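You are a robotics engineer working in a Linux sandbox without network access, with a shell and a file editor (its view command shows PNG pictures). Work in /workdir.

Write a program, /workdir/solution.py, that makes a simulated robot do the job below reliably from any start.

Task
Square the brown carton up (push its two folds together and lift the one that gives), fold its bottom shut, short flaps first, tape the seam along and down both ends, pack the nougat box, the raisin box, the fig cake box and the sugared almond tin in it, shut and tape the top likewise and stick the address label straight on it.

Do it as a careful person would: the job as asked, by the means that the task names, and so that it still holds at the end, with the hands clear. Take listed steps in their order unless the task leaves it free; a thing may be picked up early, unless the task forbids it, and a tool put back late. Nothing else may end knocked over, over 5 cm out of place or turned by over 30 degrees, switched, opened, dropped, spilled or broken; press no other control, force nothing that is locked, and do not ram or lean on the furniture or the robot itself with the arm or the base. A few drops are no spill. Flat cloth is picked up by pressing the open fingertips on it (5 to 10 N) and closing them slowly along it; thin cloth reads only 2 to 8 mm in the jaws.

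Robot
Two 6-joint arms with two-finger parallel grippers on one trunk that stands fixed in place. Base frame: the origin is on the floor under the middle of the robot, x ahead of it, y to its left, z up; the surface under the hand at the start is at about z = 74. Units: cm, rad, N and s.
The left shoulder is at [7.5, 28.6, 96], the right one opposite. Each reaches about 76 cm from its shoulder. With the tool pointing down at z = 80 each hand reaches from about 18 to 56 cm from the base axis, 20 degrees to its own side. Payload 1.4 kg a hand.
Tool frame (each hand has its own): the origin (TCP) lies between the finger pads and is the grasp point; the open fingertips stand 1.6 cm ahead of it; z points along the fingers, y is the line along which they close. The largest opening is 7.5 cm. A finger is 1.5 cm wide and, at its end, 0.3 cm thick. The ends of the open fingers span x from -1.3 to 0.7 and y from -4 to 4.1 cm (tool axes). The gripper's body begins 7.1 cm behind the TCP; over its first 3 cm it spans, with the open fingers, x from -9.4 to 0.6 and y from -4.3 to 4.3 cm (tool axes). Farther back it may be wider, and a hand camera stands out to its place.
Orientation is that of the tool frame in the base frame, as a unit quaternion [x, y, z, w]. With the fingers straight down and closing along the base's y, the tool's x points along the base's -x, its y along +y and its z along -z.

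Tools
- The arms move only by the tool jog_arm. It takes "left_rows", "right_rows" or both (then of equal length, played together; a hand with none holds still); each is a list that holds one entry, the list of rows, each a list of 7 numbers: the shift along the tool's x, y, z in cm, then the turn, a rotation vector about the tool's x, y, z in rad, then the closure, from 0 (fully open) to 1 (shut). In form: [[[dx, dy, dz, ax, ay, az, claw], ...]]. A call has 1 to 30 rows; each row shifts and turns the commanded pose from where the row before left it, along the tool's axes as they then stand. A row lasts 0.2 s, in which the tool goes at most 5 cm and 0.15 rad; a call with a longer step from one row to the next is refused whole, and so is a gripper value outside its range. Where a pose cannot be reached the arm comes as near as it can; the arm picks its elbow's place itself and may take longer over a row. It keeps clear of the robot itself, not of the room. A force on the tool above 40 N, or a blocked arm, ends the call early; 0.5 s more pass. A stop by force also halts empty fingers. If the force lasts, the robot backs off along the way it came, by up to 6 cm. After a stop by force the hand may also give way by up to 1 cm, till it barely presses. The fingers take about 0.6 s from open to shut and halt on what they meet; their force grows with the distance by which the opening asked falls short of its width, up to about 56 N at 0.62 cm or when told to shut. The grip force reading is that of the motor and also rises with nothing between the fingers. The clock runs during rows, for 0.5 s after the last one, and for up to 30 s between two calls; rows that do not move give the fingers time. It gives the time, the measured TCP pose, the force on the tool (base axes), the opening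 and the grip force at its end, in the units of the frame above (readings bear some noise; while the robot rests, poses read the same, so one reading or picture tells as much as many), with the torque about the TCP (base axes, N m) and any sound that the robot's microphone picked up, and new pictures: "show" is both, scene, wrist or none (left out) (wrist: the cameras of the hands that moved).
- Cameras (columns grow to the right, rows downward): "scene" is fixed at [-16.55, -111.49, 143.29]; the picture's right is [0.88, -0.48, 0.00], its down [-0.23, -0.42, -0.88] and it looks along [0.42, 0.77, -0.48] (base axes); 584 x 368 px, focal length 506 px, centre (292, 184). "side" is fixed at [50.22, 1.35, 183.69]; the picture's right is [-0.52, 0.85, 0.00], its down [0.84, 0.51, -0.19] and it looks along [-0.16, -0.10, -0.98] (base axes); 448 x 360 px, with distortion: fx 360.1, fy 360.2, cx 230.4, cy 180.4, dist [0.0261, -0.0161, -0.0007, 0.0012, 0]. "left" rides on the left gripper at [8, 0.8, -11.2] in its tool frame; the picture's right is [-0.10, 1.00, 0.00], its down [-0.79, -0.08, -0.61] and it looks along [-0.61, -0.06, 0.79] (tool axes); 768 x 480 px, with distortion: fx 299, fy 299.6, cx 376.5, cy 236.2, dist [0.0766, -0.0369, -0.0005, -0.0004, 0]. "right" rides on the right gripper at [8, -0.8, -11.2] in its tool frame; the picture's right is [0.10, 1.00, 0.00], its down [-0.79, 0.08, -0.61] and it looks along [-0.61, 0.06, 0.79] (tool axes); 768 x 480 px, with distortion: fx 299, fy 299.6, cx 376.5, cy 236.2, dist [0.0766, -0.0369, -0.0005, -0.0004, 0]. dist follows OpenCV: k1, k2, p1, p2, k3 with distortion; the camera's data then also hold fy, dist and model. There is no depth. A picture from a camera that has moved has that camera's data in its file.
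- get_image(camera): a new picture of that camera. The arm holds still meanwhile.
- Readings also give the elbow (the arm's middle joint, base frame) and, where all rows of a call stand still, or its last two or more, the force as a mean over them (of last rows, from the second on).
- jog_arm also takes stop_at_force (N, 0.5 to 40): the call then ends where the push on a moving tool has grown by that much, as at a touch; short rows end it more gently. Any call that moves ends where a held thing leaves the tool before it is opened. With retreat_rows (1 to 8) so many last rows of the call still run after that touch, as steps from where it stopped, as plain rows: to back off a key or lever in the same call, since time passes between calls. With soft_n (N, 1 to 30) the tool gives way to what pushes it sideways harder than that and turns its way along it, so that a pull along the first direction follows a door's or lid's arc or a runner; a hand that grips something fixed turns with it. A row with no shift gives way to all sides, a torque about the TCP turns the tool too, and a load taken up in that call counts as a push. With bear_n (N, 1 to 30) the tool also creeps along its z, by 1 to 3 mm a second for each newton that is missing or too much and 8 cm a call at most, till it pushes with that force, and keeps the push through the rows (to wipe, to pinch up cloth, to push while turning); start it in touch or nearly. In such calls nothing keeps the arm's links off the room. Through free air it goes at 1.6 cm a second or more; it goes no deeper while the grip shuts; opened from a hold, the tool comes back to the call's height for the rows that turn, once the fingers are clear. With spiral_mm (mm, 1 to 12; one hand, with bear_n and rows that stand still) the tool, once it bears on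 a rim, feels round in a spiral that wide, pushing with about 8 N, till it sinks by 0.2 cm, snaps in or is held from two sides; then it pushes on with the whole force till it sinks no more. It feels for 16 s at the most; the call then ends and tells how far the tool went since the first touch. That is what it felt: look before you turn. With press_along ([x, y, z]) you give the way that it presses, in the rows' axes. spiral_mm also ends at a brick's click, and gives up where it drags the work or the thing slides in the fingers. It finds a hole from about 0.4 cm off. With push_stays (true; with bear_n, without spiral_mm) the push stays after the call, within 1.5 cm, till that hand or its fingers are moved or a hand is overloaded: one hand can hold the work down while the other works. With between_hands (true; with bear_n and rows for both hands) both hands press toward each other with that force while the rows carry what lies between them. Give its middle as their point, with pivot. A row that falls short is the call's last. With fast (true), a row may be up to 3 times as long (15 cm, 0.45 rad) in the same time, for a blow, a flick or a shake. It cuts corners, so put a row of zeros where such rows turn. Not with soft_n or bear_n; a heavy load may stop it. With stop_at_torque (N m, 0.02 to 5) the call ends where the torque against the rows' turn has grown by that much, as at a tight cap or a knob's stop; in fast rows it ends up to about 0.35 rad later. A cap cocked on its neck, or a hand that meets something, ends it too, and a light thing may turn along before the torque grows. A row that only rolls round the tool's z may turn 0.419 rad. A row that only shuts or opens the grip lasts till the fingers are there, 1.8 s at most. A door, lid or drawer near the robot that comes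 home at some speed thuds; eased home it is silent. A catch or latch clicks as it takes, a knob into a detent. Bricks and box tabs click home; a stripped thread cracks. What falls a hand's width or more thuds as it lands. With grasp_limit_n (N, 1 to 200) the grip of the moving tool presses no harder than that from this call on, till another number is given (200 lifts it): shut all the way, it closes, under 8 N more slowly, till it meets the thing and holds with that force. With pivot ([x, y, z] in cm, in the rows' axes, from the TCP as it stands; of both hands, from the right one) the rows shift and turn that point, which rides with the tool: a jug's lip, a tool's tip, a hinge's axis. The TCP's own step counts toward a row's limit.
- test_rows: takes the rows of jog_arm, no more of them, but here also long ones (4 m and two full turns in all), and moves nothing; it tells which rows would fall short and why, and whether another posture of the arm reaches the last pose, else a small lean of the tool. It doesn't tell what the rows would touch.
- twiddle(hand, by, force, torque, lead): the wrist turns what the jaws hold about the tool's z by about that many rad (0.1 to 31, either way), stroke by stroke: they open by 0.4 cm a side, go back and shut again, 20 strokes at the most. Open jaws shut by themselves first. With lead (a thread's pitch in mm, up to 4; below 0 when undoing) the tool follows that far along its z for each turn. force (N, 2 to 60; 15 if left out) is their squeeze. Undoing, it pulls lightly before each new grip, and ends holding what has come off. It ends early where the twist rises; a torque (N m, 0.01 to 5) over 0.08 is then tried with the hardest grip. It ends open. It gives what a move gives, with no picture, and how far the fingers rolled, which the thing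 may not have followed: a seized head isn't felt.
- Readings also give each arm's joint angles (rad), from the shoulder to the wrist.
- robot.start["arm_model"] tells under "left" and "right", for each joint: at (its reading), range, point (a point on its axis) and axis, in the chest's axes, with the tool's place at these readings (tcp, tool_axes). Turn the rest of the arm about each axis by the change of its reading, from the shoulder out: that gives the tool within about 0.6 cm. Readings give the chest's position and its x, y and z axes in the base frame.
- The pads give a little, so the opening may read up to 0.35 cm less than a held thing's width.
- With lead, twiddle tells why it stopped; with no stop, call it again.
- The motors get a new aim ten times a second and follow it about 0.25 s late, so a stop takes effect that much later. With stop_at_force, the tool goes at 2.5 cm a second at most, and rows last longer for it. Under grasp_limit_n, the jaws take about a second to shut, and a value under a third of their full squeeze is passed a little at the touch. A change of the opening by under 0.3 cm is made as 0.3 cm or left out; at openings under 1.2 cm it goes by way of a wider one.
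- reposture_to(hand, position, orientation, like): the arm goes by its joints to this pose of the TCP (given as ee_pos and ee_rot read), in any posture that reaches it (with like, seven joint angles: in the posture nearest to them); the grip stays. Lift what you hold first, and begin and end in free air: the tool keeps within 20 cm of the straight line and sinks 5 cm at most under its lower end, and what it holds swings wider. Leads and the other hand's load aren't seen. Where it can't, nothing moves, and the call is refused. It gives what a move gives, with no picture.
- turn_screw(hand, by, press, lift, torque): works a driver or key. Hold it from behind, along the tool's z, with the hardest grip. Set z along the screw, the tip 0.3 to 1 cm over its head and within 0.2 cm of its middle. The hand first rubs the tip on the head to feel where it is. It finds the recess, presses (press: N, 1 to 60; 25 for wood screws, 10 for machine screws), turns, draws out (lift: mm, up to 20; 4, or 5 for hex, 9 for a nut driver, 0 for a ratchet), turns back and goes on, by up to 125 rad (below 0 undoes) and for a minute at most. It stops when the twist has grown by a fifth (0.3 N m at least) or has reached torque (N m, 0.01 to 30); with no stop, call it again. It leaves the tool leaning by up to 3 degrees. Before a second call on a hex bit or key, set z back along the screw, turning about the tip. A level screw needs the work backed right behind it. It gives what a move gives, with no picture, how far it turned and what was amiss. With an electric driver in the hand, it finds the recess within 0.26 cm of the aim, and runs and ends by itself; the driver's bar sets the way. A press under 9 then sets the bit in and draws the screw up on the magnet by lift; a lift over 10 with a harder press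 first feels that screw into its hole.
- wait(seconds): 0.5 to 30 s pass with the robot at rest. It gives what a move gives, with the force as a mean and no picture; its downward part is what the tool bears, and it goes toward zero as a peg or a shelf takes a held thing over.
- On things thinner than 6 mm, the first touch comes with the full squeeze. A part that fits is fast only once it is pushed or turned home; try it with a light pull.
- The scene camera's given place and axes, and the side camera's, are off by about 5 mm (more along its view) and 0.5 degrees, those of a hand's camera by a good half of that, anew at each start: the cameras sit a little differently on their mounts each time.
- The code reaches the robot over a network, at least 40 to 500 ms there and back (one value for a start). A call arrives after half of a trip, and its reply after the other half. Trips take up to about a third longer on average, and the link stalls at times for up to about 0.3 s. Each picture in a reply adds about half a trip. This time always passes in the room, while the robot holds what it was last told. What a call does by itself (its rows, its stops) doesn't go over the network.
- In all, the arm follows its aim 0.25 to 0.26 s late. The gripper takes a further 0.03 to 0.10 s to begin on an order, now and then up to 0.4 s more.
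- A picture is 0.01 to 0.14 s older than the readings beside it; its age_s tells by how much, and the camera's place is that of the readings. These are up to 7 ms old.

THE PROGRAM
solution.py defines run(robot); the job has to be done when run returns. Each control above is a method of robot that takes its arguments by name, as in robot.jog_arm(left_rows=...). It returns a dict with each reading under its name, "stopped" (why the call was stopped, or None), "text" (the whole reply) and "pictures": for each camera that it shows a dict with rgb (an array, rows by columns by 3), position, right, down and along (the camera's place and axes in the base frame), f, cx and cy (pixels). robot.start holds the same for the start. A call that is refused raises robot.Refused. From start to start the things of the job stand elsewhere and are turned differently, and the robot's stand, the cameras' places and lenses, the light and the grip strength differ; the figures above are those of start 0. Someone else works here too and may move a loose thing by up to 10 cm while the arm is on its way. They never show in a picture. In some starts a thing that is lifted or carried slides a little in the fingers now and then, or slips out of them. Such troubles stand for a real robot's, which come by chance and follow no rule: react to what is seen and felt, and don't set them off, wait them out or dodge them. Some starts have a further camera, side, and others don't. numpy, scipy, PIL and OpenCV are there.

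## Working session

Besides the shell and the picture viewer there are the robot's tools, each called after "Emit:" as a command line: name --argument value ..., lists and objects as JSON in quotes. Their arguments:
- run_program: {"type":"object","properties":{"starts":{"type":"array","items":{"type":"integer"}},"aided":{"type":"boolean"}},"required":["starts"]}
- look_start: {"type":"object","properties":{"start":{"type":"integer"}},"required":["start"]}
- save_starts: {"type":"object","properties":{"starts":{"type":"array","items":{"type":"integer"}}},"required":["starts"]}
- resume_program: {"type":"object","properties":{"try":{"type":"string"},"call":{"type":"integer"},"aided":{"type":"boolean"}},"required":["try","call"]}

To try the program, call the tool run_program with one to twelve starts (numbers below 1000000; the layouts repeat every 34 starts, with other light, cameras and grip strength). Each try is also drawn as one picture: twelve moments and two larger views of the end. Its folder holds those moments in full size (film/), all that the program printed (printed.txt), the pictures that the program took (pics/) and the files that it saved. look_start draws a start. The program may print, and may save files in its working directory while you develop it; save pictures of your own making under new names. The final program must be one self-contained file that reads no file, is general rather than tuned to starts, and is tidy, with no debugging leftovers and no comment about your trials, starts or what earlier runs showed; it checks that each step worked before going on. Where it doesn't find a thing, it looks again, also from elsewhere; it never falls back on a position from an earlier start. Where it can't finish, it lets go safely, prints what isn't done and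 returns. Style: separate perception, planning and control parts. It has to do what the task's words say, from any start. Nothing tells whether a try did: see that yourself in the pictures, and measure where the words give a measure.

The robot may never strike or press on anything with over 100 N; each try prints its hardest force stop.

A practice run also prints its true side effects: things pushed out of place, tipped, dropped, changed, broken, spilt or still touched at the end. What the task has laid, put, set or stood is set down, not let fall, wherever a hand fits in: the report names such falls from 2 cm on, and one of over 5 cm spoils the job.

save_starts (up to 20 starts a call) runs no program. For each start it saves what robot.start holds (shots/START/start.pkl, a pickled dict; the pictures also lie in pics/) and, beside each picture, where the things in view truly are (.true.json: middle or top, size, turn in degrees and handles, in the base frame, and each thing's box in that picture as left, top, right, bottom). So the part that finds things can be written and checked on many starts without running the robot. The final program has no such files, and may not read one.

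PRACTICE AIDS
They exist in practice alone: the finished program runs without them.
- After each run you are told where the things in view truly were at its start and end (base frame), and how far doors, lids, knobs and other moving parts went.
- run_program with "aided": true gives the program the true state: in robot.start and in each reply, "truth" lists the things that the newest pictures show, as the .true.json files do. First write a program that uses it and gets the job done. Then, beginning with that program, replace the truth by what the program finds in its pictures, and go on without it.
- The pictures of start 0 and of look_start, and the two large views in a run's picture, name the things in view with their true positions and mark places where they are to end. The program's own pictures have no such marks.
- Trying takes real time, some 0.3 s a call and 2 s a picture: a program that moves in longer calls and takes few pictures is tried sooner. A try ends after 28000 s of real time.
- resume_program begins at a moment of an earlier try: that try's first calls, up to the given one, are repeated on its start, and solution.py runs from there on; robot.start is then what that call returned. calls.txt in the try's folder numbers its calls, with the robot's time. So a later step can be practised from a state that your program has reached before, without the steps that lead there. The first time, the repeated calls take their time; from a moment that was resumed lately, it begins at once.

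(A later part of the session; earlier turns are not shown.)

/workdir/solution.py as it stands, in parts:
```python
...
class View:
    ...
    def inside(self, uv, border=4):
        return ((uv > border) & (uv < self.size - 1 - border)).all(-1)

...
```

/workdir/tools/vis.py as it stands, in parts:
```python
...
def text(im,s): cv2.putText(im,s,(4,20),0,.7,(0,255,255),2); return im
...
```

View /workdir/runs/126_start227/film.png

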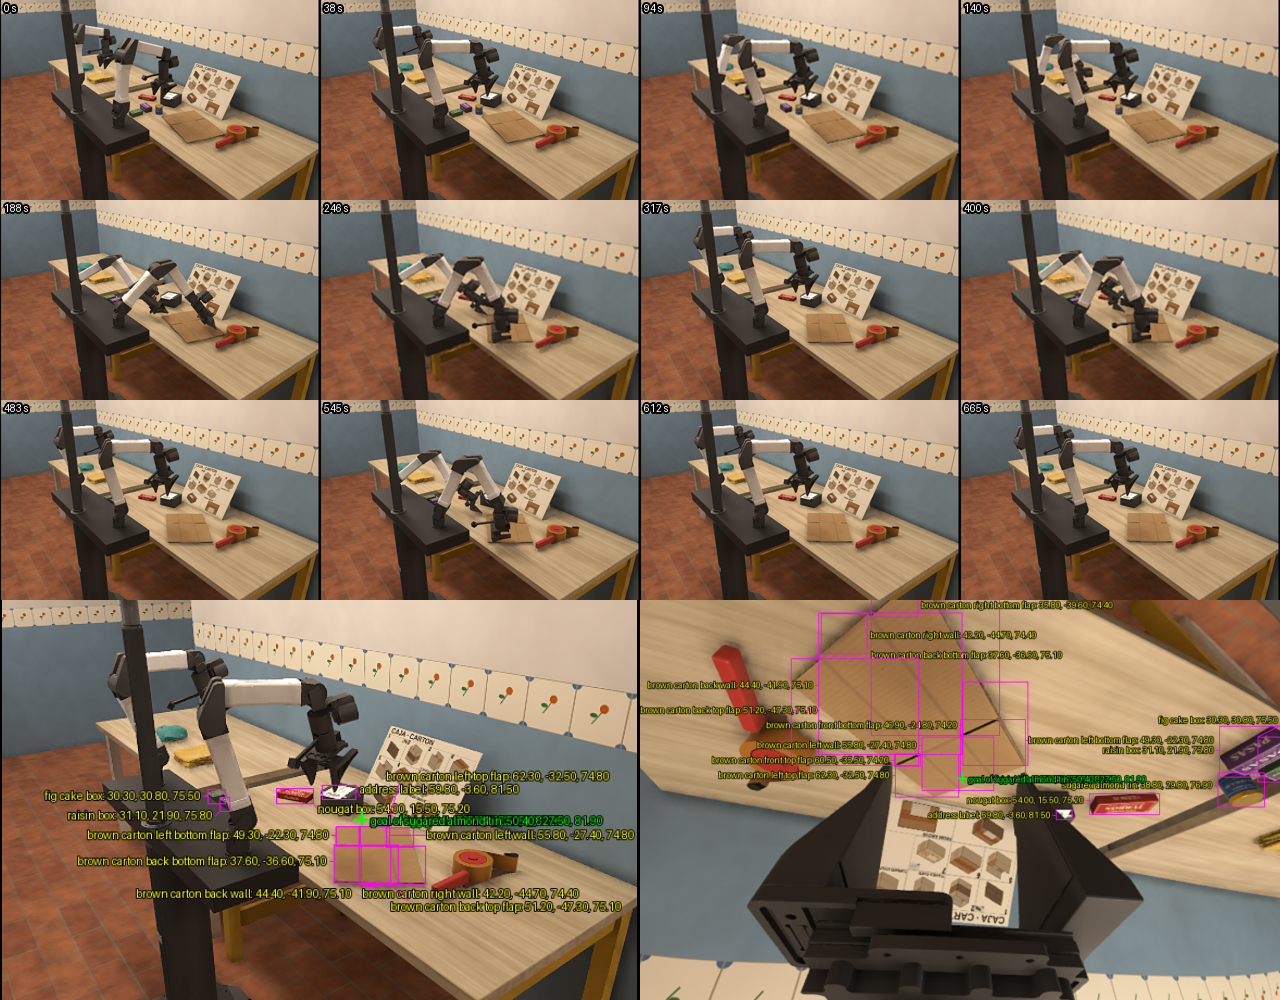

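```bash
cd /workdir && cat > /tmp/ends126.py <<'E'
import glob,sys
from PIL import Image, ImageDraw
ss=[224,225,226,228,229,230,231,232,233,234,235]
W,H=426,266
sheet=Image.new('RGB',(W*4,H*3))
for i,s in enumerate(ss):
    im=Image.open(f'runs/126_start{s}/film.png').convert('RGB')
    f=sorted(glob.glob(f'runs/126_start{s}/film/11_*.png'))[0]
    im=Image.open(f).convert('RGB')
    if i==0: print(im.size)
    w,h=im.size
    im=im.crop((int(w*.35),int(h*.3),int(w*.9),int(h*.85))).resize((W,H),Image.LANCZOS)
    ImageDraw.Draw(im).text((4,4),str(s),fill=(255,255,0))
    sheet.paste(im,((i%4)*W,(i//4)*H))
sheet.save('/tmp/ends126.png')
E
python3 /tmp/ends126.py; ls runs/126_start224/pics | tail -12; head -3 runs/126_start224/calls.txt | cut -c1-250; grep -n "finger has missed the rim" -B40 solution.py | head -150
```

```text
(640, 400)
986_right.json
986_right.png
987_scene.json
987_scene.png
988_side.json
988_side.png
991_right.json
991_right.png
992_scene.json
992_scene.png
993_side.json
993_side.png
1 9.2 s jog_arm
2 9.3 s get_image
3 11.8 s jog_arm
2348-                return
2349-            stroke = Sliding(self.schedule.square.place, start=world.place('carton')).stroke(world)
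2350-            check(stroke, 'the flat carton cannot be slid')
2351-            self.approach(stroke, lambda: stroke.pressing(0, 4), 1)
2352-            hands, end = list(stroke.points), stroke.shares[-1]
2353-            rig.reach(**stroke.pressing(0, 2))
2354-            rig.move(**stroke.pressing(0, 0.7, stroke.PRESS), speed=3)
2355-            self.foresee(stroke.pose(end), 1.5)
2356-            rig.move(**{hand: [stroke.pressing(share, 0.7, stroke.PRESS)[hand] for share in stroke.shares] for hand in hands}, speed=6)
2357-            rig.track(**stroke.pressing(end, 0.7, stroke.PRESS), tries=2)
2358-            rig.lift(5, *hands)
2359-            check(self.eyes.see('carton', *hands), 'the flat carton is not to be seen')
2360-
2361-    def square(self):
2362-        plan = self.fitted(self.schedule.square)
2363-        if plan.opened <= plan.AJAR:
2364-            if plan.opened < 7:
2365-                self.world.expect('carton', rest=())
2366-                self.slide()
2367-            plan = self.fitted(plan)
2368-            self.crack(plan)
2369-        if abs(plan.opened - 90) > 8:
2370-            self.raise_wall(plan)
2371-        check(abs(self.world.rest('carton')[0]) < 12, 'the carton does not stay square')
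2372-
2373-    def pin_rim(self, plan):
2374-        """Runs the left finger against the upper flap's edge and presses on the rim before it; gives that pose.
2375-        Its height, against that at which it presses on the table, tells what it has met."""
2376-        rig, ahead = self.rig, plan.fold.R[:, 0]
2377-
2378-        def press(pose):
2379-            rig.move(left=[pose, Push(pose, ahead - Z * 6.5, plan.RIM_TIP)], speed=2, rest=2)
2380-            return (rig.at('left') @ plan.RIM_TIP)[2]
2381-
2382-        table = press(plan.rim(-9.6, -0.1))
2383-        rig.move(left=[plan.rim(-9.6, 0), plan.rim(-9.3, 1.3)])
2384-        rig.skim('left', ahead, (1.9, 2.8), self.hover)
2385-        pinned = rig.goal('left').shifted(ahead * 0.6 - Z * 0.65)
2386-        height = press(pinned) - table
2387-        self.hover = np.clip(self.hover + 0.1 * (height <= 0.1) - 0.1 * (height >= 0.5), 0.3, 0.8)
2388:        check(0.1 < height < 0.5, 'the finger has missed the rim')
```

View /tmp/ends126.png

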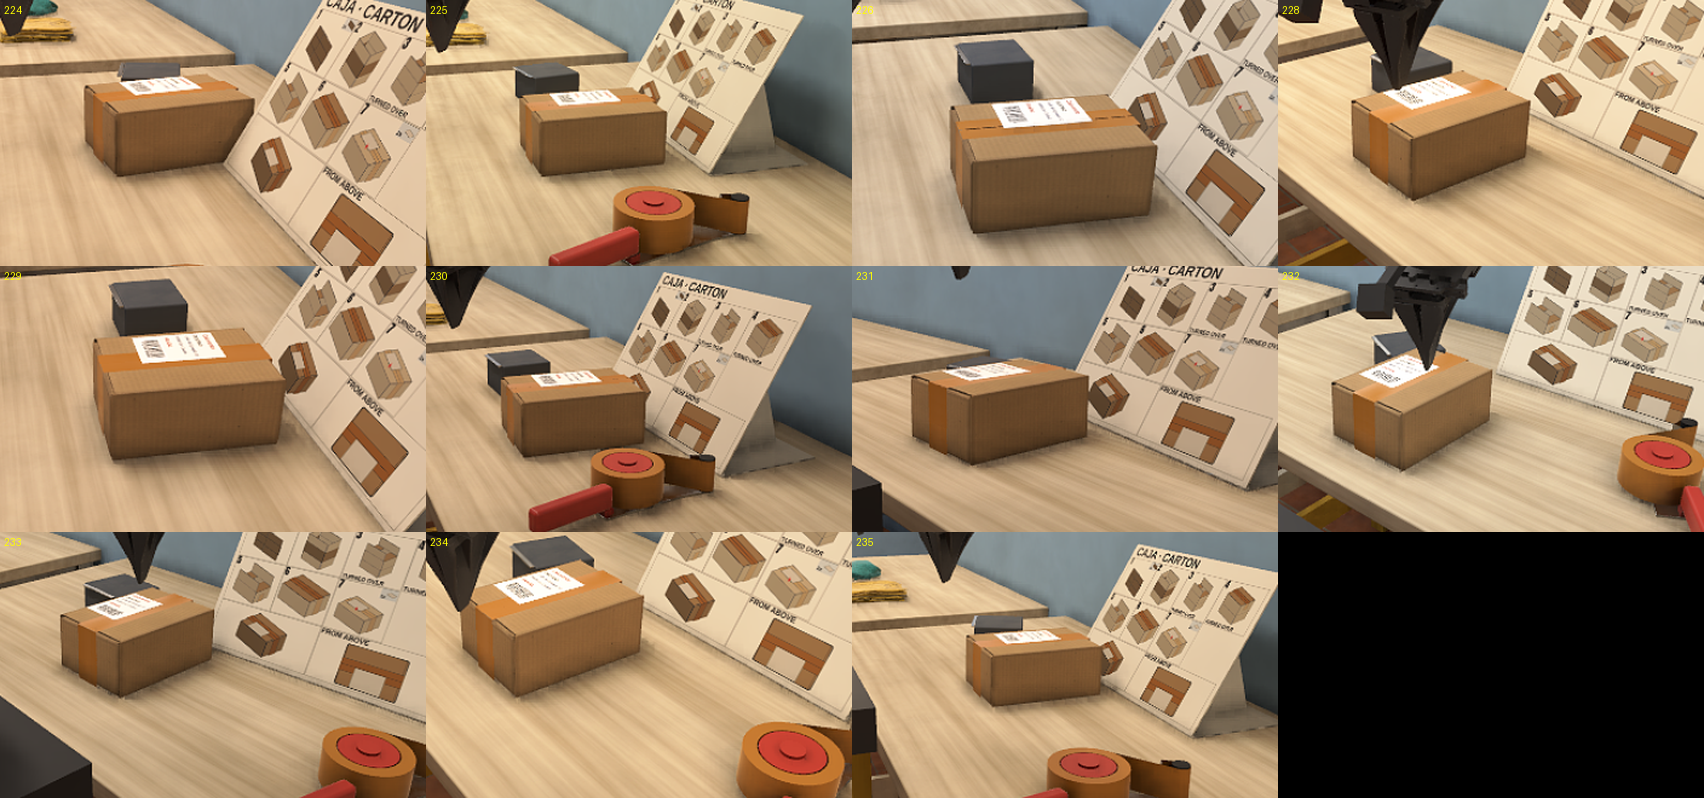

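```bash
cd /workdir && sed -n 2325,2450p solution.py; grep -n "def skim" -A32 solution.py; grep -n "^class Squaring" -A110 solution.py
```

```text
        rig.reach(**{hand: move.start @ move.grip})
        rig.grip(30, hand)
        check(abs(rig.gap(hand) / width - 1) < 0.7, f'the {move.thing} is not between the fingers')
        self.world.expect(move.thing, move.place, 1.0)
        self.guesses.append(self.world.guess('carton'))
        rig.reach(**{hand: move.way() + [move.place @ move.grip]}, speed=7)
        rig.move(**{hand: 1 - (width + 2.6) / FULL_GAP}, rest=3)
        rig.move(**{hand: (move.place @ move.grip).ahead(-5)})

    def bring(self, plan, hinge):
        """Draws the open carton to the plan's place, unless it stands well for it."""
        if not suits(self.world, plan):
            self.draw(best_of(self.world, Bringing.options(self.world, plan.place, hinge)), 0.5)


class Erecting(Skill):
    """From the flat carton to one that stands with its bottom up, and from there, once that is taped, to one with its top up."""
    ATTEMPTS, hover = 8, 0.52

    def slide(self):
        rig, world = self.rig, self.world
        for _ in range(7):
            if suits(world, self.schedule.square, (1.8, 0.06)):
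                return
            stroke = Sliding(self.schedule.square.place, start=world.place('carton')).stroke(world)
            check(stroke, 'the flat carton cannot be slid')
            self.approach(stroke, lambda: stroke.pressing(0, 4), 1)
            hands, end = list(stroke.points), stroke.shares[-1]
            rig.reach(**stroke.pressing(0, 2))
            rig.move(**stroke.pressing(0, 0.7, stroke.PRESS), speed=3)
            self.foresee(stroke.pose(end), 1.5)
            rig.move(**{hand: [stroke.pressing(share, 0.7, stroke.PRESS)[hand] for share in stroke.shares] for hand in hands}, speed=6)
            rig.track(**stroke.pressing(end, 0.7, stroke.PRESS), tries=2)
            rig.lift(5, *hands)
            check(self.eyes.see('carton', *hands), 'the flat carton is not to be seen')

    def square(self):
        plan = self.fitted(self.schedule.square)
        if plan.opened <= plan.AJAR:
            if plan.opened < 7:
                self.world.expect('carton', rest=())
                self.slide()
            plan = self.fitted(plan)
            self.crack(plan)
        if abs(plan.opened - 90) > 8:
            self.raise_wall(plan)
        check(abs(self.world.rest('carton')[0]) < 12, 'the carton does not stay square')

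    def pin_rim(self, plan):
        """Runs the left finger against the upper flap's edge and presses on the rim before it; gives that pose.
        Its height, against that at which it presses on the table, tells what it has met."""
        rig, ahead = self.rig, plan.fold.R[:, 0]

        def press(pose):
            rig.move(left=[pose, Push(pose, ahead - Z * 6.5, plan.RIM_TIP)], speed=2, rest=2)
            return (rig.at('left') @ plan.RIM_TIP)[2]

        table = press(plan.rim(-9.6, -0.1))
        rig.move(left=[plan.rim(-9.6, 0), plan.rim(-9.3, 1.3)])
        rig.skim('left', ahead, (1.9, 2.8), self.hover)
        pinned = rig.goal('left').shifted(ahead * 0.6 - Z * 0.65)
        height = press(pinned) - table
        self.hover = np.clip(self.hover + 0.1 * (height <= 0.1) - 0.1 * (height >= 0.5), 0.3, 0.8)
        check(0.1 < height < 0.5, 'the finger has missed the rim')
        return pinned.shifted(Z * 0.4)

    def crack(self, plan):
        """Pins the lower side by the rim of a flap, feels for the right fold, pushes it in and raises it part way."""
        rig, ahead = self.rig, lambda distance: plan.fold.R[:, 0] * distance
        self.approach(plan, lambda: dict(left=plan.rim(-9.6, 2.5), right=plan.crack(0, 0, (-17.2, 2.5))), 0)
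        rig.move(left=plan.rim(-9.6, 1.0), right=plan.crack(0, 0, (-16.7, 1.3)))
        pinned = self.pin_rim(plan)
        met = rig.skim('right', plan.fold.R[:, 1], (0.5, 3.6), 0.3)
        check(met, 'the fold was not felt')
        flat, force = (plan.fold.inv() @ met @ plan.LOWER_TIP)[1:] - (0, 0.1), 1.15 + 0.08 * self.attempt
        rig.move(right=plan.crack(0, force, flat), speed=2.5)
        rig.move(right=[plan.crack(angle, force, flat) for angle in (5, 15, 25, 35, 45, 56)], speed=4, rest=10)
        rig.move(right=[plan.crack(44, 0, flat), plan.crack(30, 0, flat - (0.5, 0)), plan.crack(25, 0, flat - (3, 0))], speed=6)
        rig.move(left=[pinned.shifted(Z * 0.6), pinned.shifted(ahead(-2.8) + Z), pinned.shifted(ahead(-5.5) + Z * 2)], speed=6)
        self.foresee(rest=[70])
        self.world.belief.loosen('carton', (0, 0, 0, 8))

    def raise_wall(self, plan):
        """Pins the lower side, and bends the walls well past square till they stay square."""
        rig, world = self.rig, self.world
        self.approach(plan, lambda: dict(left=plan.pin(-9, 1.8), right=plan.under(plan.opened)), 1)
        check(plan.opened > plan.AJAR, 'the flat carton has not opened')
        pinned, first = plan.pin(-5.7, 0.6), min(plan.opened, 87) - 9
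        rig.reach(left=plan.pin(-6.1, 1.5), speed=4)
        rig.move(left=[pinned, Push(pinned, Z * -9, plan.LEFT_TIP)], speed=3, rest=2)
        rig.move(right=[plan.lift(angle) for angle in (first, 13, 25, 45, 65, 87) if angle >= first], speed=7)
        self.guesses = [(plan.place, 1.0, lying_carton, [shear]) for shear in (80, 60, 40, 20, 5)]
        for attempt in range(4):
            rig.move(right=[plan.lift(angle) for angle in np.linspace(87, 138, 4)], rest=10)
            rig.move(right=[plan.lift(angle, 0) for angle in (125, 105, 87, 68)], rest=2)
            if attempt:
                check(self.eyes.see('carton', *HANDS, guesses=self.guesses), 'the carton is not to be seen')
                if not 6 < world.rest('carton')[0] < 25:
                    break
        rig.move(left=[pinned.shifted(Z * 0.6), pinned.ahead(-3).shifted(Z * 0.6), pinned.ahead(-7).shifted(Z)], speed=5)

    def upend(self):
        self.roll_up(self.schedule.upend, BOTTOM_UP)

    def right(self):
        self.roll_up(self.schedule.right, TOP_UP)

    def roll_up(self, plan, hinge):
        """Rolls the lying carton onto its far end by its side flaps, taking a new grip half way."""
        rig, world = self.rig, self.world
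        if len(world.rest('carton')) == 5:
            return
        if self.fitted(plan).lack > max(plan.lack + 1, 4.5):
            self.draw(best_of(world, self.fitted(plan).bringings(world.place('carton'), plan.start)), 0.5)
        plan = self.fitted(plan)
        self.approach(plan, lambda: plan.rolled(0, False, 0, 3.6), 0.55)
        rig.reach(**plan.rolled(0, False), speed=5)
        self.pinch(10, *HANDS)
        self.foresee(plan.end @ Pose(X * -4) @ plan.mouth.inv() @ world.place('carton'))
        self.foresee(plan.place, 1.2, shape=partial(standing_carton, hinge), rest=np.zeros(5))
        rig.both([plan.rolled(turn, False, 0.8) for turn in range(10, 50, 10)] + [plan.rolled(50, False, 0.3)])
        for hand in HANDS:
            rig.move(**{hand: 0.6}, rest=2)
            rig.reach(**{hand: plan.rolled(50, True, 0.3)[hand]}, speed=8)
            self.pinch(10, hand)
        rig.both([plan.rolled(turn, True, 1.0) for turn in range(60, 91, 10)] + [plan.rolled(90, True)], rest=2)
2138:    def skim(self, hand, way, span, hover):
2139-        """Touches the table, then creeps along just over it; gives the pose at which an edge stops it within the span, or None."""
2140-        arm, (least, reach) = self.arms[hand], span
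2141-        self.settle(hand)
2142-        idle, gone = arm.force, 0.0
2143-        start = self.feel(hand, -Z, 3.0).shifted(Z * hover)
2144-        for _ in range(3):
2145-            self.move(**{hand: [start.shifted(Z * 0.8), start.shifted(Z * 0.15)]}, speed=4)
2146-            if arm.error[2] < 0.25:
2147-                break
2148-            arm.aim.trim = arm.aim.trim + Z * arm.error[2]
2149-        for _ in range(math.ceil(reach / 0.3) + 9):
2150-            load, error = arm.force - idle, start.shifted(way * gone) @ TIP - self.at(hand) @ TIP
2151-            if load[2] > 4 and error[2] > 0.12:
2152-                arm.aim.trim = arm.aim.trim + Z * 0.3
2153-            elif gone > least and (error @ way > 0.7 or -load @ way > 3.5):
2154-                return start.shifted(way * (gone - error @ way))
2155-            else:
2156-                arm.aim.trim = arm.aim.trim + Z * 0.7 * (error[2] if gone else error[2] + 0.1)
2157-                gone += 0.3 * (gone < 1 or error[2] > -0.2)
2158-            if gone > reach:
2159-                break
2160-            self.move(**{hand: start.shifted(way * gone)}, speed=2.5)
2161-        return None
2162-
2163-
2164-def look_pose(hand, x, y, z, yaw, tilt, roll):
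2165-    """A pose of the left hand from which it looks over the table, or the like one of the right hand."""
2166-    side = 1 if hand == 'left' else -1
2167-    return tip_at((x, side * (y + 4) - 4, z), down(side * yaw, tilt) @ rot(Z, side * roll))
2168-
2169-
2170-class Eyes:
1274:class Squaring(Plan):
1275-    """The left fingers pin a flap of the flat carton's lower side; the right ones push the right fold in and lift it."""
1276-    FREE = dict(rim_tilt=(55, 3), pin_tilt=(42, 3), lift_tilt=(8, 7), left_tilt=(69, 3), right_tilt=(69, 3))
1277-    OPENING, AJAR = 0.0, 10
1278-    # The wall's angle; then the pushes toward the hinge and across the wall, the radius, the fingers' lean and their x.
1279-    CRACK = np.array([(0, 3.5, 0, 15.2, 28, -4), (5, 3.5, 1, 15.2, 30, -4), (25, 3, 1, 15.2, 36, -4), (44, 2, 1, 15.0, 42, -4),
1280-                      (62, 1.2, 1.3, 14.6, 46, -4)])
1281-    LIFT = np.array([(5, 0, 0, 14.6, 32, -4), (13, 1.5, 1, 14.1, 42, -4), (25, 1, 1, 13.8, 54, -4), (45, 0.5, 1, 13.4, 60, -3),
1282-                     (65, 0, 1, 12.7, 60, 0.5), (87, 0, 1, 11.7, 54, 4), (138, 0, 1, 11.7, 34, 4)])
1283-    RIM_TIP, LOWER_TIP, LEFT_TIP, RIGHT_TIP = (vec(-0.25, y, 1.6) for y in (FULL_GAP / 2, -FULL_GAP / 2, 0.3, -0.3))
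1284-
1285-    @property
1286-    def fold(self):
1287-        """On the table under the lower side's right fold, at the bottom flaps' hinge."""
1288-        return self.place @ Pose((-HEIGHT / 2, -3.5, 0))
1289-
1290-    def follow(self, world):
1291-        super().follow(world)
1292-        self.opened = 90 - next(iter(world.rest('carton')), 88)
1293-
1294-    def rim(self, x, z):
1295-        """The open jaws' lower finger, which is thin enough for the rim that the lower flap shows beyond the upper one."""
1296-        return self.fold @ tip_at((x, 20, z), rot(Y, -self.rim_tilt) @ down(90), self.RIM_TIP)
1297-
1298-    def pin(self, x, z):
1299-        return self.fold @ tip_at((x, 9, z), rot(Y, -self.pin_tilt) @ down(-90), self.LEFT_TIP)
1300-
1301-    def raising(self, table, own, angle, force, flat):
1302-        """That point of the right hand with the wall raised so far; flat is the y and z at which it meets the flat fold."""
1303-        inward, across, radius, lean, x = (np.interp(angle, table[:, 0], column) for column in table.T[1:])
1304-        c, s = cos_sin(angle)
1305-        pose = self.fold @ tip_at((x, flat[0] + 15.2 - radius * c, flat[1] + radius * s), rot(X, lean) @ down(0, self.lift_tilt), own)
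1306-        return Push(pose, force * self.fold.R @ (vec(0, s, c) * across + vec(0, c, -s) * inward), own)
1307-
1308-    def crack(self, angle, force=0.0, flat=(-15.3, 0.3)):
1309-        """The pad of the open jaws' lower finger on the fold."""
1310-        return self.raising(self.CRACK, self.LOWER_TIP, angle, force, flat)
1311-
1312-    def lift(self, angle, force=1.0, flat=(-15.3, 0.3)):
1313-        """The shut fingers under the wall."""
1314-        return self.raising(self.LIFT, self.RIGHT_TIP, angle, force, flat)
1315-
1316-    def under(self, angle):
1317-        """The shut fingers beside the wall that stands so far up."""
1318-        return self.lift(max(min(angle, 87) - 9, 5), 0, (-17.2, 0.3))
1319-
1320-    def stances(self):
1321-        pinned = Push(self.pin(-6, 0.7), -9 * Z, self.LEFT_TIP)
1322-        sequel = Upending(start=self.fold @ Pose((HEIGHT / 2 + 0.8, LENGTH / 2, 0)), left_tilt=self.left_tilt, right_tilt=self.right_tilt)
1323-        return [dict(left=self.rim(-9.5, 0.2), right=self.crack(0, 0, (-17.5, 0.3))), dict(left=self.rim(-7, 0.2), right=self.crack(56, 1)),
1324-                dict(left=self.pin(-9, 1.5), right=self.under(22)), *sequel.first_stances(),
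1325-                *(dict(left=pinned, right=self.lift(angle)) for angle in (25, 45, 87, 138))]
1326-
1327-    def footprints(self):
1328-        return [footprint(self.place @ Pose((0.2, 3.9, 0)), 23, 42.8), footprint(self.fold @ Pose((-9, 12, 0)), 3, 8)]
1329-
1330-
1331-class Upending(Plan):
1332-    """Both hands pinch the side flaps of the lying carton (at start, x away from its mouth) and roll it onto its far end."""
1333-    FREE = dict(left_tilt=(69, 3), right_tilt=(69, 3), left_retilt=(60, 6), right_retilt=(60, 4), bow_x=(0, 3), bow_y=(0, 3))
1334-    HALF, DEPTH, GRIP, LEAN, TURN = SHORT_WALL, 22.3, 6.2, 0, -90
1335-    OPENING = 3.4
1336-
1337-    @property
1338-    def mouth(self):
1339-        return self.start @ Pose(X * -10)
1340-
1341-    @property
1342-    def end(self):
1343-        return self.place.spun(self.TURN) @ Pose(X * (self.GRIP + self.HALF - LONG_WALL - SHORT_WALL + BOARD / 2))
1344-
1345-    def under(self, turn):
1346-        """On the table between the hands, with the carton rolled so far."""
1347-        share = np.interp(turn, (0, 50, 90), (0, 0.5, 1))
1348-        return self.mouth.toward(self.end, share).shifted(4 * share * (1 - share) * vec(self.bow_x, self.bow_y, 0)) if turn else self.mouth
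1349-
1350-    def rolled(self, turn, second, lift=0.0, back=0.0):
1351-        """The hands with the carton rolled so far, in their first grip or in their second, which they take at 50 degrees."""
1352-        (c, s), under = cos_sin(turn), self.under(turn)
1353-        tilts = (self.left_retilt + 50, self.right_retilt + 50) if second else (self.left_tilt, self.right_tilt)
1354-        return {hand: (under @ tip_at((0, side * self.HALF, self.DEPTH * s + self.GRIP * c + lift),
1355-                                      rot(Y, turn - tilt) @ rot(X, -side * self.LEAN) @ down())).ahead(-back)
1356-                for hand, side, tilt in zip(HANDS, (1, -1), tilts)}
1357-
1358-    def follow(self, world):
1359-        shear = math.radians(world.rest('carton')[0])
1360-        self.start = world.place('carton') @ Pose((0.8, WIDTH / 2 - (self.GRIP - BOARD) * math.tan(shear), 0))
1361-
1362-    def bringings(self, lying, start):
1363-        """Plans for drawing the carton, by one side flap, from where it is lying to a better start."""
1364-        grips = [lying.inv() @ self.mouth @ tip_at((0, side * self.HALF, self.GRIP), down(0, tilt)) for tilt in (62, 70) for side in (1, -1)]
1365-        return (Bringing(start @ self.start.inv() @ lying, start=lying, hand=hand, grip=grip) for hand in HANDS for grip in grips)
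1366-
1367-    def first_stances(self):
1368-        return [self.rolled(0, False, 0, 3.6)]
1369-
1370-    def stances(self):
1371-        return [*self.first_stances(), self.rolled(50, False), self.rolled(50, True), self.rolled(90, True, 1), self.rolled(90, True, 0, 5)]
1372-
1373-    def footprints(self):
1374-        """Also the room of what is low of the carton on its way."""
1375-        swept = []
1376-        for turn in (20, 35, 50, 60, 70, 80):
1377-            c, s = cos_sin(turn)
1378-            edge, before, beyond = self.DEPTH * c - self.GRIP * s, min(7 * c / s, 12), min(7 * s / c, 2 * (LONG_WALL + SHORT_WALL - self.HALF) * s)
1379-            swept.append(footprint(self.under(turn) @ Pose(X * (edge + (beyond - before) / 2)), before + beyond, 2 * self.HALF + BOARD))
1380-        return [footprint(self.place), *swept]
1381-
1382-
1383-class Righting(Upending):
1384-    """The same for the carton that lies on a short wall with its bottom shut."""
```

```bash
cd /workdir && cat dev/x_job.py | head -80; awk '{print $1,$2,$4}' runs/126_start227/calls.txt | awk '$3!="jog_arm"' | tr '\n' ';' | cut -c1-3000; echo; grep -n "def shows_inside" -B3 -A28 solution.py; grep -n "    def pack" -A60 solution.py | head -120
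```

```text
STOP = None
REPLAN = 0
PATIENCE = 1
TROUBLES = [0]
_back_off = Skill.back_off
def _dback(self):
    TROUBLES[0] += 1
    say('RETRY after', str(sys.exc_info()[1]))
    if TROUBLES[0] > PATIENCE: raise SystemError('out of patience')
    return _back_off(self)
Skill.back_off = _dback
def run(robot):
    job = Job(robot); _truths(robot.start)
    since = restore(job)
    if since and int(since) > 0:
        S = job.taping.schedule
        for p in [*vars(S).values(), *S.seal.values(), *S.tuck.values()]:
            if isinstance(p, Plan):
                for k, (usual, _) in p.FREE.items(): vars(p).setdefault(k, usual)
    if since and REPLAN:
        S = job.taping.schedule
        for hinge, x, sequel in ((BOTTOM_UP, 45, Toppling.starting), (TOP_UP, 47, Labelling))[(int(since) > 8) + (int(since) > 22):]:
            S.seal[hinge] = Sealing(on_table(x, -12, 0), hinge=hinge, sequel=sequel); tune(job.world, [S.seal[hinge]], vec(5, 6, 10))
        if int(since) <= 12:
            S.topple = Toppling(on_table(51, -4, 0), start=S.seal[BOTTOM_UP].pushed.place @ Pose(X)); tune(job.world, [S.topple], vec(5, 6, 10))
            S.right = Righting(on_table(44, -4, 10), start=S.topple.place); tune(job.world, [S.right], vec(5, 6, 10))
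    try:
        for i, (words, action) in enumerate(job.steps()):
            if since and i < int(since): continue
            if i == STOP: break
            mark(job, str(i)); say('>>', words)
            action()
        else:
            print('Done.')
    except Exception as e:
        say('END', i, words, repr(e)[:200], ' '.join('%s:%d' % (f.name, f.lineno) for f in traceback.extract_tb(e.__traceback__)[-5:]), loud=True)
    mark(job, 'end' if i != STOP else str(i))
2 7.1 get_image;4 9.2 get_image;6 13.1 get_image;8 16.8 get_image;10 20.2 get_image;12 23.4 get_image;14 27.4 get_image;16 30.9 get_image;18 34.5 get_image;20 37.7 get_image;21 38.1 get_image;22 38.3 get_image;24 71.3 get_image;25 71.5 get_image;26 71.7 get_image;43 102.1 get_image;44 102.3 get_image;45 102.5 get_image;51 112.9 get_image;52 113.1 get_image;53 113.3 get_image;54 113.5 get_image;56 117.8 get_image;57 118.0 get_image;58 118.2 get_image;77 150.4 get_image;78 150.6 get_image;79 150.8 get_image;98 187.4 get_image;99 187.6 get_image;100 187.8 get_image;101 188.0 get_image;113 204.7 get_image;114 204.9 get_image;115 205.1 get_image;116 205.3 get_image;120 219.7 get_image;121 219.9 get_image;122 220.1 get_image;123 220.3 get_image;152 264.3 get_image;153 264.5 get_image;154 264.8 get_image;155 264.9 get_image;158 273.1 get_image;159 273.3 get_image;160 273.5 get_image;161 273.7 get_image;189 316.4 get_image;190 316.6 get_image;191 316.8 get_image;192 317.0 get_image;195 325.0 get_image;196 325.2 get_image;197 325.4 get_image;198 325.6 get_image;228 370.4 get_image;229 370.6 get_image;230 370.8 get_image;231 371.0 get_image;234 379.1 get_image;235 379.4 get_image;236 379.6 get_image;237 379.7 get_image;270 427.6 get_image;271 427.8 get_image;272 428.0 get_image;273 428.2 get_image;276 436.2 get_image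;277 436.4 get_image;278 436.6 get_image;279 436.8 get_image;310 482.8 get_image;311 483.0 get_image;312 483.2 get_image;313 483.4 get_image;316 491.2 get_image;317 491.5 get_image;318 491.7 get_image;319 491.9 get_image;348 536.0 get_image;349 536.2 get_image;350 536.4 get_image;351 536.6 get_image;354 544.4 get_image;355 544.6 get_image;356 544.9 get_image;357 545.0 get_image;408 611.5 get_image;409 611.7 get_image;410 611.9 get_image;411 612.1 get_image;414 620.8 get_image;415 621.0 get_image;416 621.2 get_image;417 621.4 get_image;

2645-        ware = self.world.shapes[plan.thing]
2646-        self.take(plan, 18 if plan.thing == TIN else 14, ware.size[1], 1.2, goods_load(ware, plan.grip))
2647-
2648:    def shows_inside(self, name):
2649-        plan = copy.copy(self.schedule.pack)
2650-        plan.follow(self.world)
2651-        with contextlib.suppress(Trouble):
2652-            self.rig.travel('left', plan.above(self.world, name), 0, [name])
2653-        return (self.world.colour([self.rig.view('left')], GOODS[name].paint, plan.floor()) or 0) > 0.015
2654-
2655-    def thought_inside(self, name):
2656-        return name not in self.world.held and footprint(self.world.place('carton')).distance(self.world.place(name).p + Z) <= 0
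2657-
2658-    def recover(self, name):
2659-        """Finds a thing that has left the jaws. It is packed if it shows in the carton, or was over it and shows nowhere else."""
2660-        world = self.world
2661-        if world.shapes['carton'] is lying_carton:
2662-            return self.eyes.seek(name)
2663-        if not self.shows_inside(name):
2664-            with contextlib.suppress(Trouble):
2665-                self.eyes.seek(name)
2666-            if not self.thought_inside(name):
2667-                return
2668-        world.remove(name)
2669-
2670-    def park(self, name, for_long=True, shunned=()):
2671-        world = self.world
2672-        if name not in world.held:
2673-            if for_long and not self.schedule.in_the_way(world, name):
2674-                return
2675-            self.take_goods(self.schedule.parking_grip(world, name, for_long, shunned))
2676-        self.set_down(self.schedule.parking(world, name, for_long, shunned))
1812:    def packing_grip(self, world, name, dearest=1.5):
1813-        return Fetching.best(world, name, [goods_grip(world.shapes[name], *Packing.SLOTS[name][3:])], dearest)
1814-
1815-    def any_grip(self, world, name, tilts=(0, 15, -15, 30, 45, 60)):
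1816-        grips = [goods_grip(world.shapes[name], cos_sin(tilt)[1] + along, tilt)
1817-                 for along in (0, -1.5, 1.5)[:1 if name == TIN else 3] for tilt in tilts]
1818-        return Fetching.best(world, name, grips, 3)
1819-
1820-    def parking_grip(self, world, name, for_long, shunned):
1821-        """The grip that does best both for taking the thing and for setting it down elsewhere."""
1822-        found = []
1823-        for tilts in ((0, 15, -15, 30, 45, 60), (45, 60), (15, 30), (0,)):
1824-            plan, later = self.any_grip(world, name, tilts), copy.deepcopy(world)
1825-            later.take(name, 'left', plan.grip)
1826-            plan.lack = max(plan.lack, self.parking(later, name, for_long, shunned).lack)
1827-            found.append(plan)
1828-            if plan.lack < 2.5:
1829-                break
1830-        return min(found, key=lambda plan: plan.lack)
1831-
1832-    def in_the_way(self, world, name):
1833-        return self.room(rim(world.blocks_of(name))).min() < 2.0
1834-
1835-    def parking(self, world, name, for_long, shunned):
1836-        """The plan for setting the thing in the hand down at a free place, away from the shunned points and, if possible,
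1837-        one from which it can be packed."""
1838-        grip, later = world.place(name).inv(), copy.deepcopy(world)
1839-        if for_long:
1840-            later.expect('carton', self.pack.place, shape=partial(standing_carton, TOP_UP), rest=np.zeros(5))
1841-        best = None
1842-        for lack, spot in self.spots(world, name, max(math.degrees(math.asin(grip.R[0, 2])), 0), for_long, shunned):
1843-            if best and best.lack < lack + 0.3:
1844-                break
1845-            put = Fetching(spot, thing=name, grip=grip)
1846-            later.expect(name, spot, rest=())
1847-            again = self.packing_grip(later, name, 0).lack
1848-            put.lack = max(lack, put.wants(world).max(), min(0.35 * again, 1.4) if for_long else min(again, 4 + again / 100))
1849-            best = put if not best or put.lack < best.lack else best
1850-        return best
1851-
1852-    def spots(self, world, name, tilt, for_long, shunned):
1853-        """Places for a thing that is held with that outward tilt, with what they lack: the best, and those toward the corner, first."""
1854-        grid = np.stack(np.meshgrid(np.arange(20, 66.0), np.arange(2, 62.0), np.arange(-90, 91, 30)), -1).reshape(-1, 3)
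1855-        out = grid[:, :2] - ARM_BASE['left'][:2]
1856-        reach, askew = norm(out), abs(np.degrees(np.arctan2(out[:, 1], out[:, 0])) - grid[:, 2])
1857-        fits = (reach > 24 + 0.2 * tilt) & (reach < 45 + 0.4 * tilt) & (askew < 95 - 1.2 * tilt)
1858-        for point in shunned:
1859-            fits &= norm(grid[:, :2] - point[:2]) > 5
1860-        places = [on_table(*spot) for spot in grid[fits]]
1861-        lacks = np.concatenate([self.cramped(world, name, places[i:i + 200], for_long) for i in range(0, len(places), 200)])
1862-        lacks = np.maximum(lacks, np.clip(reach[fits] - 44, 0, 1.2))
1863-        order = np.argsort(lacks + (grid[fits] @ vec(1, -1, 0) * for_long + askew[fits] / 10) / 200)
1864-        return [(lacks[i], places[i]) for i in order[:200]]
1865-
1866-    def cramped(self, world, name, places, for_long):
1867-        """What the thing, and the fingers at it, lack in room at each of the places."""
1868-        length, width, height = world.shapes[name].size
1869-        outline = np.array([(u * length / 2, v * width / 2, 1) for u in np.linspace(-1, 1, 5) for v in (-1, 0, 1)])
1870-        fingers = np.array([(x, v * (width / 2 + FINGER_ROOM), 1) for x in (-2.5, 0, 2.5) for v in (-1, 1)])
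1871-        outline, fingers = (np.array([place @ points for place in places]) for points in (outline, fingers))
1872-        others = world.blocks(name, 'carton') if for_long else world.blocks(name)
--
2695:    def pack(self, name):
2696-        rig, world, plan = self.rig, self.world, copy.copy(self.schedule.pack)
2697-        if name in world.shapes and self.thought_inside(name):
2698-            self.recover(name)
2699-        if name not in world.shapes:
2700-            return
2701-        if world.swing(name) > plan.SWING:
2702-            self.park(name, for_long=False)
2703-        if name not in world.held:
2704-            self.bring(plan, TOP_UP)
2705-            self.fetch(name)
2706-        plan.follow(world)
2707-        plan.shy = 0.5 * min(self.attempt, 3)
2708-        world.expect('carton', spread=0.4)
2709-        self.approach(plan, lambda: dict(left=plan.above(world, name)), 1)
2710-        check(world.swing(name) <= plan.SWING, f'the {name} has swung round in the jaws')
2711-        way = [plan.above(world, name)] + [foot @ plan.grip(name) for foot in plan.way(name)[1:]]
2712-        self.lower('left', way[1:])
2713-        world.expect(name, plan.way(name)[-1], rest=())
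2714-        rig.move(left=1 - (world.shapes[name].size[1] + 0.9) / FULL_GAP, rest=3)
2715-        rig.move(left=way[-2::-1])
2716-        self.recover(name)
2717-        check(name not in world.shapes, f'the {name} is not in the carton')
2718-
2719-
2720-class Taping(Handling):
2721-    """Rolls the tape up the far wall, along the seam and down the near wall, while the left hand holds the carton."""
2722-    origin = None
2723-
2724-    @property
2725-    def parted(self):
2726-        return self.rig.heard.rfind('snap') > self.rig.heard.rfind('rip')
2727-
2728-    def roll(self, plan, *way, tries=1):
2729-        """Leads the roller along the way; gives what it lacks of the end, in the carton's axes."""
2730-        arm = self.rig.arms['right']
2731-        arm.point = plan.grip.inv().p
2732-        if way[1:]:
2733-            self.rig.move(right=[plan.roller(*at) for at in way[:-1]], speed=4)
2734-        self.rig.track(tries, 0.4, 4, right=plan.roller(*way[-1]))
2735-        error, arm.point = arm.error, TIP
2736-        return error @ plan.place.R
2737-
2738-    def roll_on_wall(self, plan, *way):
2739-        """The same against an end wall, which may give way: the plan moves along with it, by the distance given back."""
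2740-        lack = self.roll(plan, *way)[0]
2741-        self.rig.arms['right'].aim.trim -= 0.8 * lack * plan.place.R[:, 0]
2742-        plan.place = plan.place @ Pose(X * -lack)
2743-        return -lack
2744-
2745-    def watch(self, plan, *hands):
2746-        """Looks where the shut carton has got to."""
2747-        self.foresee(plan.place, rest=(self.world.rest('carton')[0], 90, 88, 90, 88))
2748-        if self.eyes.see('carton', *hands):
2749-            plan.follow(self.world)
2750-
2751-    def take_gun(self, plan):
2752-        """Takes the gun up, drawing it nearer first if it lies too far off for the grip."""
```

```bash
cd /workdir && ls runs/126_start224/pics | grep png | sort -n | tr '\n' ' ' | cut -c1-6000; cat runs/126_start224/pics/986_right.json | head -30
```

```text
000_left.png 000_right.png 000_scene.png 000_side.png 003_right.png 005_left.png 008_right.png 010_left.png 013_right.png 015_left.png 018_right.png 020_left.png 023_right.png 025_left.png 026_scene.png 027_side.png 030_left.png 031_scene.png 032_side.png 048_left.png 049_right.png 050_scene.png 051_side.png 053_left.png 054_scene.png 055_side.png 062_left.png 063_right.png 064_scene.png 065_side.png 067_left.png 068_scene.png 069_side.png 088_left.png 089_scene.png 090_side.png 113_left.png 114_scene.png 115_side.png 138_left.png 139_scene.png 140_side.png 161_left.png 162_right.png 163_scene.png 164_side.png 177_left.png 178_right.png 179_scene.png 180_side.png 184_left.png 185_right.png 186_scene.png 187_side.png 245_left.png 246_right.png 247_scene.png 248_side.png 251_left.png 252_right.png 253_scene.png 254_side.png 291_left.png 292_right.png 293_scene.png 294_side.png 297_left.png 298_right.png 299_scene.png 300_side.png 311_left.png 312_right.png 313_scene.png 314_side.png 318_left.png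 319_right.png 320_scene.png 321_side.png 379_left.png 380_right.png 381_scene.png 382_side.png 396_left.png 397_right.png 398_scene.png 399_side.png 402_left.png 403_right.png 404_scene.png 405_side.png 408_left.png 409_right.png 410_scene.png 411_side.png 418_left.png 419_right.png 420_scene.png 421_side.png 444_left.png 445_right.png 446_scene.png 447_side.png 450_left.png 451_scene.png 452_side.png 463_left.png 464_scene.png 465_side.png 478_left.png 479_right.png 480_scene.png 481_side.png 494_left.png 495_right.png 496_scene.png 497_side.png 500_right.png 501_scene.png 502_side.png 512_right.png 513_scene.png 514_side.png 516_left.png 517_right.png 518_scene.png 519_side.png 531_right.png 532_scene.png 533_side.png 536_right.png 537_scene.png 538_side.png 548_right.png 549_scene.png 550_side.png 554_right.png 555_scene.png 556_side.png 564_right.png 565_scene.png 566_side.png 569_left.png 570_right.png 571_scene.png 572_side.png 584_left.png 585_right.png 586_scene.png 587_side.png 590_right.png 591_scene.png 592_side.png 603_left.png 604_right.png 605_scene.png 606_side.png 621_left.png 622_right.png 623_scene.png 624_side.png 640_left.png 641_right.png 642_scene.png 643_side.png 662_left.png 663_scene.png 664_side.png 676_left.png 677_scene.png 678_side.png 688_left.png 689_right.png 690_scene.png 691_side.png 703_left.png 704_right.png 705_scene.png 706_side.png 710_left.png 711_right.png 712_scene.png 713_side.png 735_left.png 736_right.png 737_scene.png 738_side.png 741_right.png 742_scene.png 743_side.png 757_left.png 758_scene.png 759_side.png 772_left.png 773_scene.png 774_side.png 790_left.png 792_left.png 793_scene.png 794_side.png 804_left.png 805_scene.png 806_side.png 821_left.png 823_left.png 824_scene.png 825_side.png 834_left.png 835_scene.png 836_side.png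 848_left.png 850_left.png 851_scene.png 852_side.png 861_left.png 862_scene.png 863_side.png 877_left.png 880_right.png 881_scene.png 882_side.png 897_left.png 898_scene.png 899_side.png 911_left.png 912_scene.png 913_side.png 927_left.png 928_right.png 929_scene.png 930_side.png 945_left.png 946_right.png 947_scene.png 948_side.png 951_right.png 952_scene.png 953_side.png 962_right.png 963_scene.png 964_side.png 966_right.png 967_scene.png 968_side.png 970_left.png 971_right.png 972_scene.png 973_side.png 986_right.png 987_scene.png 988_side.png 991_right.png 992_scene.png 993_side.png 1004_right.png 1005_scene.png 1006_side.png 1010_right.png 1011_scene.png 1012_side.png 1020_right.png 1021_scene.png 1022_side.png 1025_left.png 1026_right.png 1027_scene.png 1028_side.png 1042_left.png 1043_right.png 1044_scene.png 1045_side.png 1048_right.png 1049_scene.png 1050_side.png 1063_left.png 1064_right.png 1065_scene.png 1066_side.png 1083_left.png 1084_right.png 1085_scene.png 1086_side.png 1094_left.png 1095_right.png 1096_scene.png 1097_side.png 1116_left.png 1117_scene.png 1118_side.png 1130_left.png 1131_scene.png 1132_side.png 1143_left.png 1144_scene.png 1145_side.png 1157_left.png 1158_scene.png 1159_side.png 1162_left.png 1163_right.png 1164_scene.png 1165_side.png 1182_left.png 1183_right.png 1184_scene.png 1185_side.png 
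{"position": [27.56, -25.33, 89.77], "right": [-0.7327, 0.3033, 0.6093], "down": [0.4249, -0.4954, 0.7577], "along": [0.5317, 0.814, 0.2341], "f": 299.0, "cx": 376.5, "cy": 236.2, "fy": 299.6, "dist": [0.0766, -0.0369, -0.0005, -0.0004, 0], "model": "radial", "age_s": 0.051}
```

```bash
cd /workdir && cat > /tmp/inside126.py <<'E'
import glob,sys,os,re
from PIL import Image, ImageDraw
run=sys.argv[1]; ss=[int(a) for a in sys.argv[2:]]
W,H=426,300
sheet=Image.new('RGB',(W*4,H*((len(ss)+3)//4)))
for i,s in enumerate(ss):
    d=f'runs/{run}_start{s}/pics/'
    names={int(os.path.basename(f).split('_')[0]):os.path.basename(f).split('_')[1][:-4] for f in glob.glob(d+'*.png') if not os.path.basename(f).startswith('000')}
    lone=[n for n in sorted(names) if n>200 and names[n]=='left' and names.get(n+1) is None]
    print(s,lone)
    im=Image.open(d+f'{lone[-1]:03d}_left.png').convert('RGB')
    im=im.crop((84,20,684,440)).resize((W,H),Image.LANCZOS)
    ImageDraw.Draw(im).text((4,4),str(s),fill=(255,255,0))
    sheet.paste(im,((i%4)*W,(i//4)*H))
sheet.save('/tmp/inside.png')
E
python3 /tmp/inside126.py 126 224 225 226 228 229 230 231 232 233 234 235; cp solution.py /workdir/final_126.bak; cmp solution.py runs/126_start224/solution.py && echo same; cp -r src src_ctx27; ls dev; sed -n 1,60p tools/build.py
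```

```text
224 [790, 821, 848, 877]
225 [591, 640, 670, 698]
226 [254, 559, 632, 681, 712, 745]
228 [592, 624, 652, 681]
229 [266, 502, 573, 624, 657, 691]
230 [507, 559, 591, 622, 654]
231 [643, 677, 710, 743]
232 [674, 708, 752, 789, 816]
233 [558, 602, 633, 665]
234 [649, 681, 710, 744]
235 [581, 606, 636, 679]
same
base.py
dbg.py
debug.py
exp.py
exp2.py
exp3.py
exp_cal.py
exp_chain.py
exp_square.py
exp_v1.py
plan.py
rig.py
steps.py
steps_aided_v1.py
x_drag.py
x_job.py
#!/usr/bin/env python3
# build.py final | dev/x.py [run:mark | run_start:mark ...] [NAME=value ...]  -> solution.py
import sys,pickle,base64,zlib,glob
src=''.join(open(f).read() for f in sorted(glob.glob('/workdir/src/[a-z]_*.py')))
if sys.argv[1]!='final':
    res,extra=[],''
    for a in sys.argv[2:]:
        if '=' in a: extra+=a+'\n'; continue
        r,m=a.split(':'); r=(r.split('_')+['*'])[:2]
        d=glob.glob('/workdir/runs/%03d_start%s'%(int(r[0]),r[1]))[0]
        s=pickle.load(open(d+'/states.pkl','rb'))[m]
        L=[x for x in pickle.load(open(d+'/log.pkl','rb')) if x['call']<=s['call'] and 'left_ee_pos' in x]
        if 'key' not in s: s['key']=(L[-1]['time'],L[-1]['left_ee_pos'],L[-1]['right_ee_pos'])
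        res.append(s); print('resume',d.split('/')[-1],s['call'])
    src+=open('/workdir/dev/dbg.py').read()+'\nRESUME = %r\n'%base64.b64encode(zlib.compress(pickle.dumps(res))).decode()+open(sys.argv[1]).read()+extra
compile(src,'solution.py','exec'); open('/workdir/solution.py','w').write(src); print(len(src.splitlines()),'lines')
```

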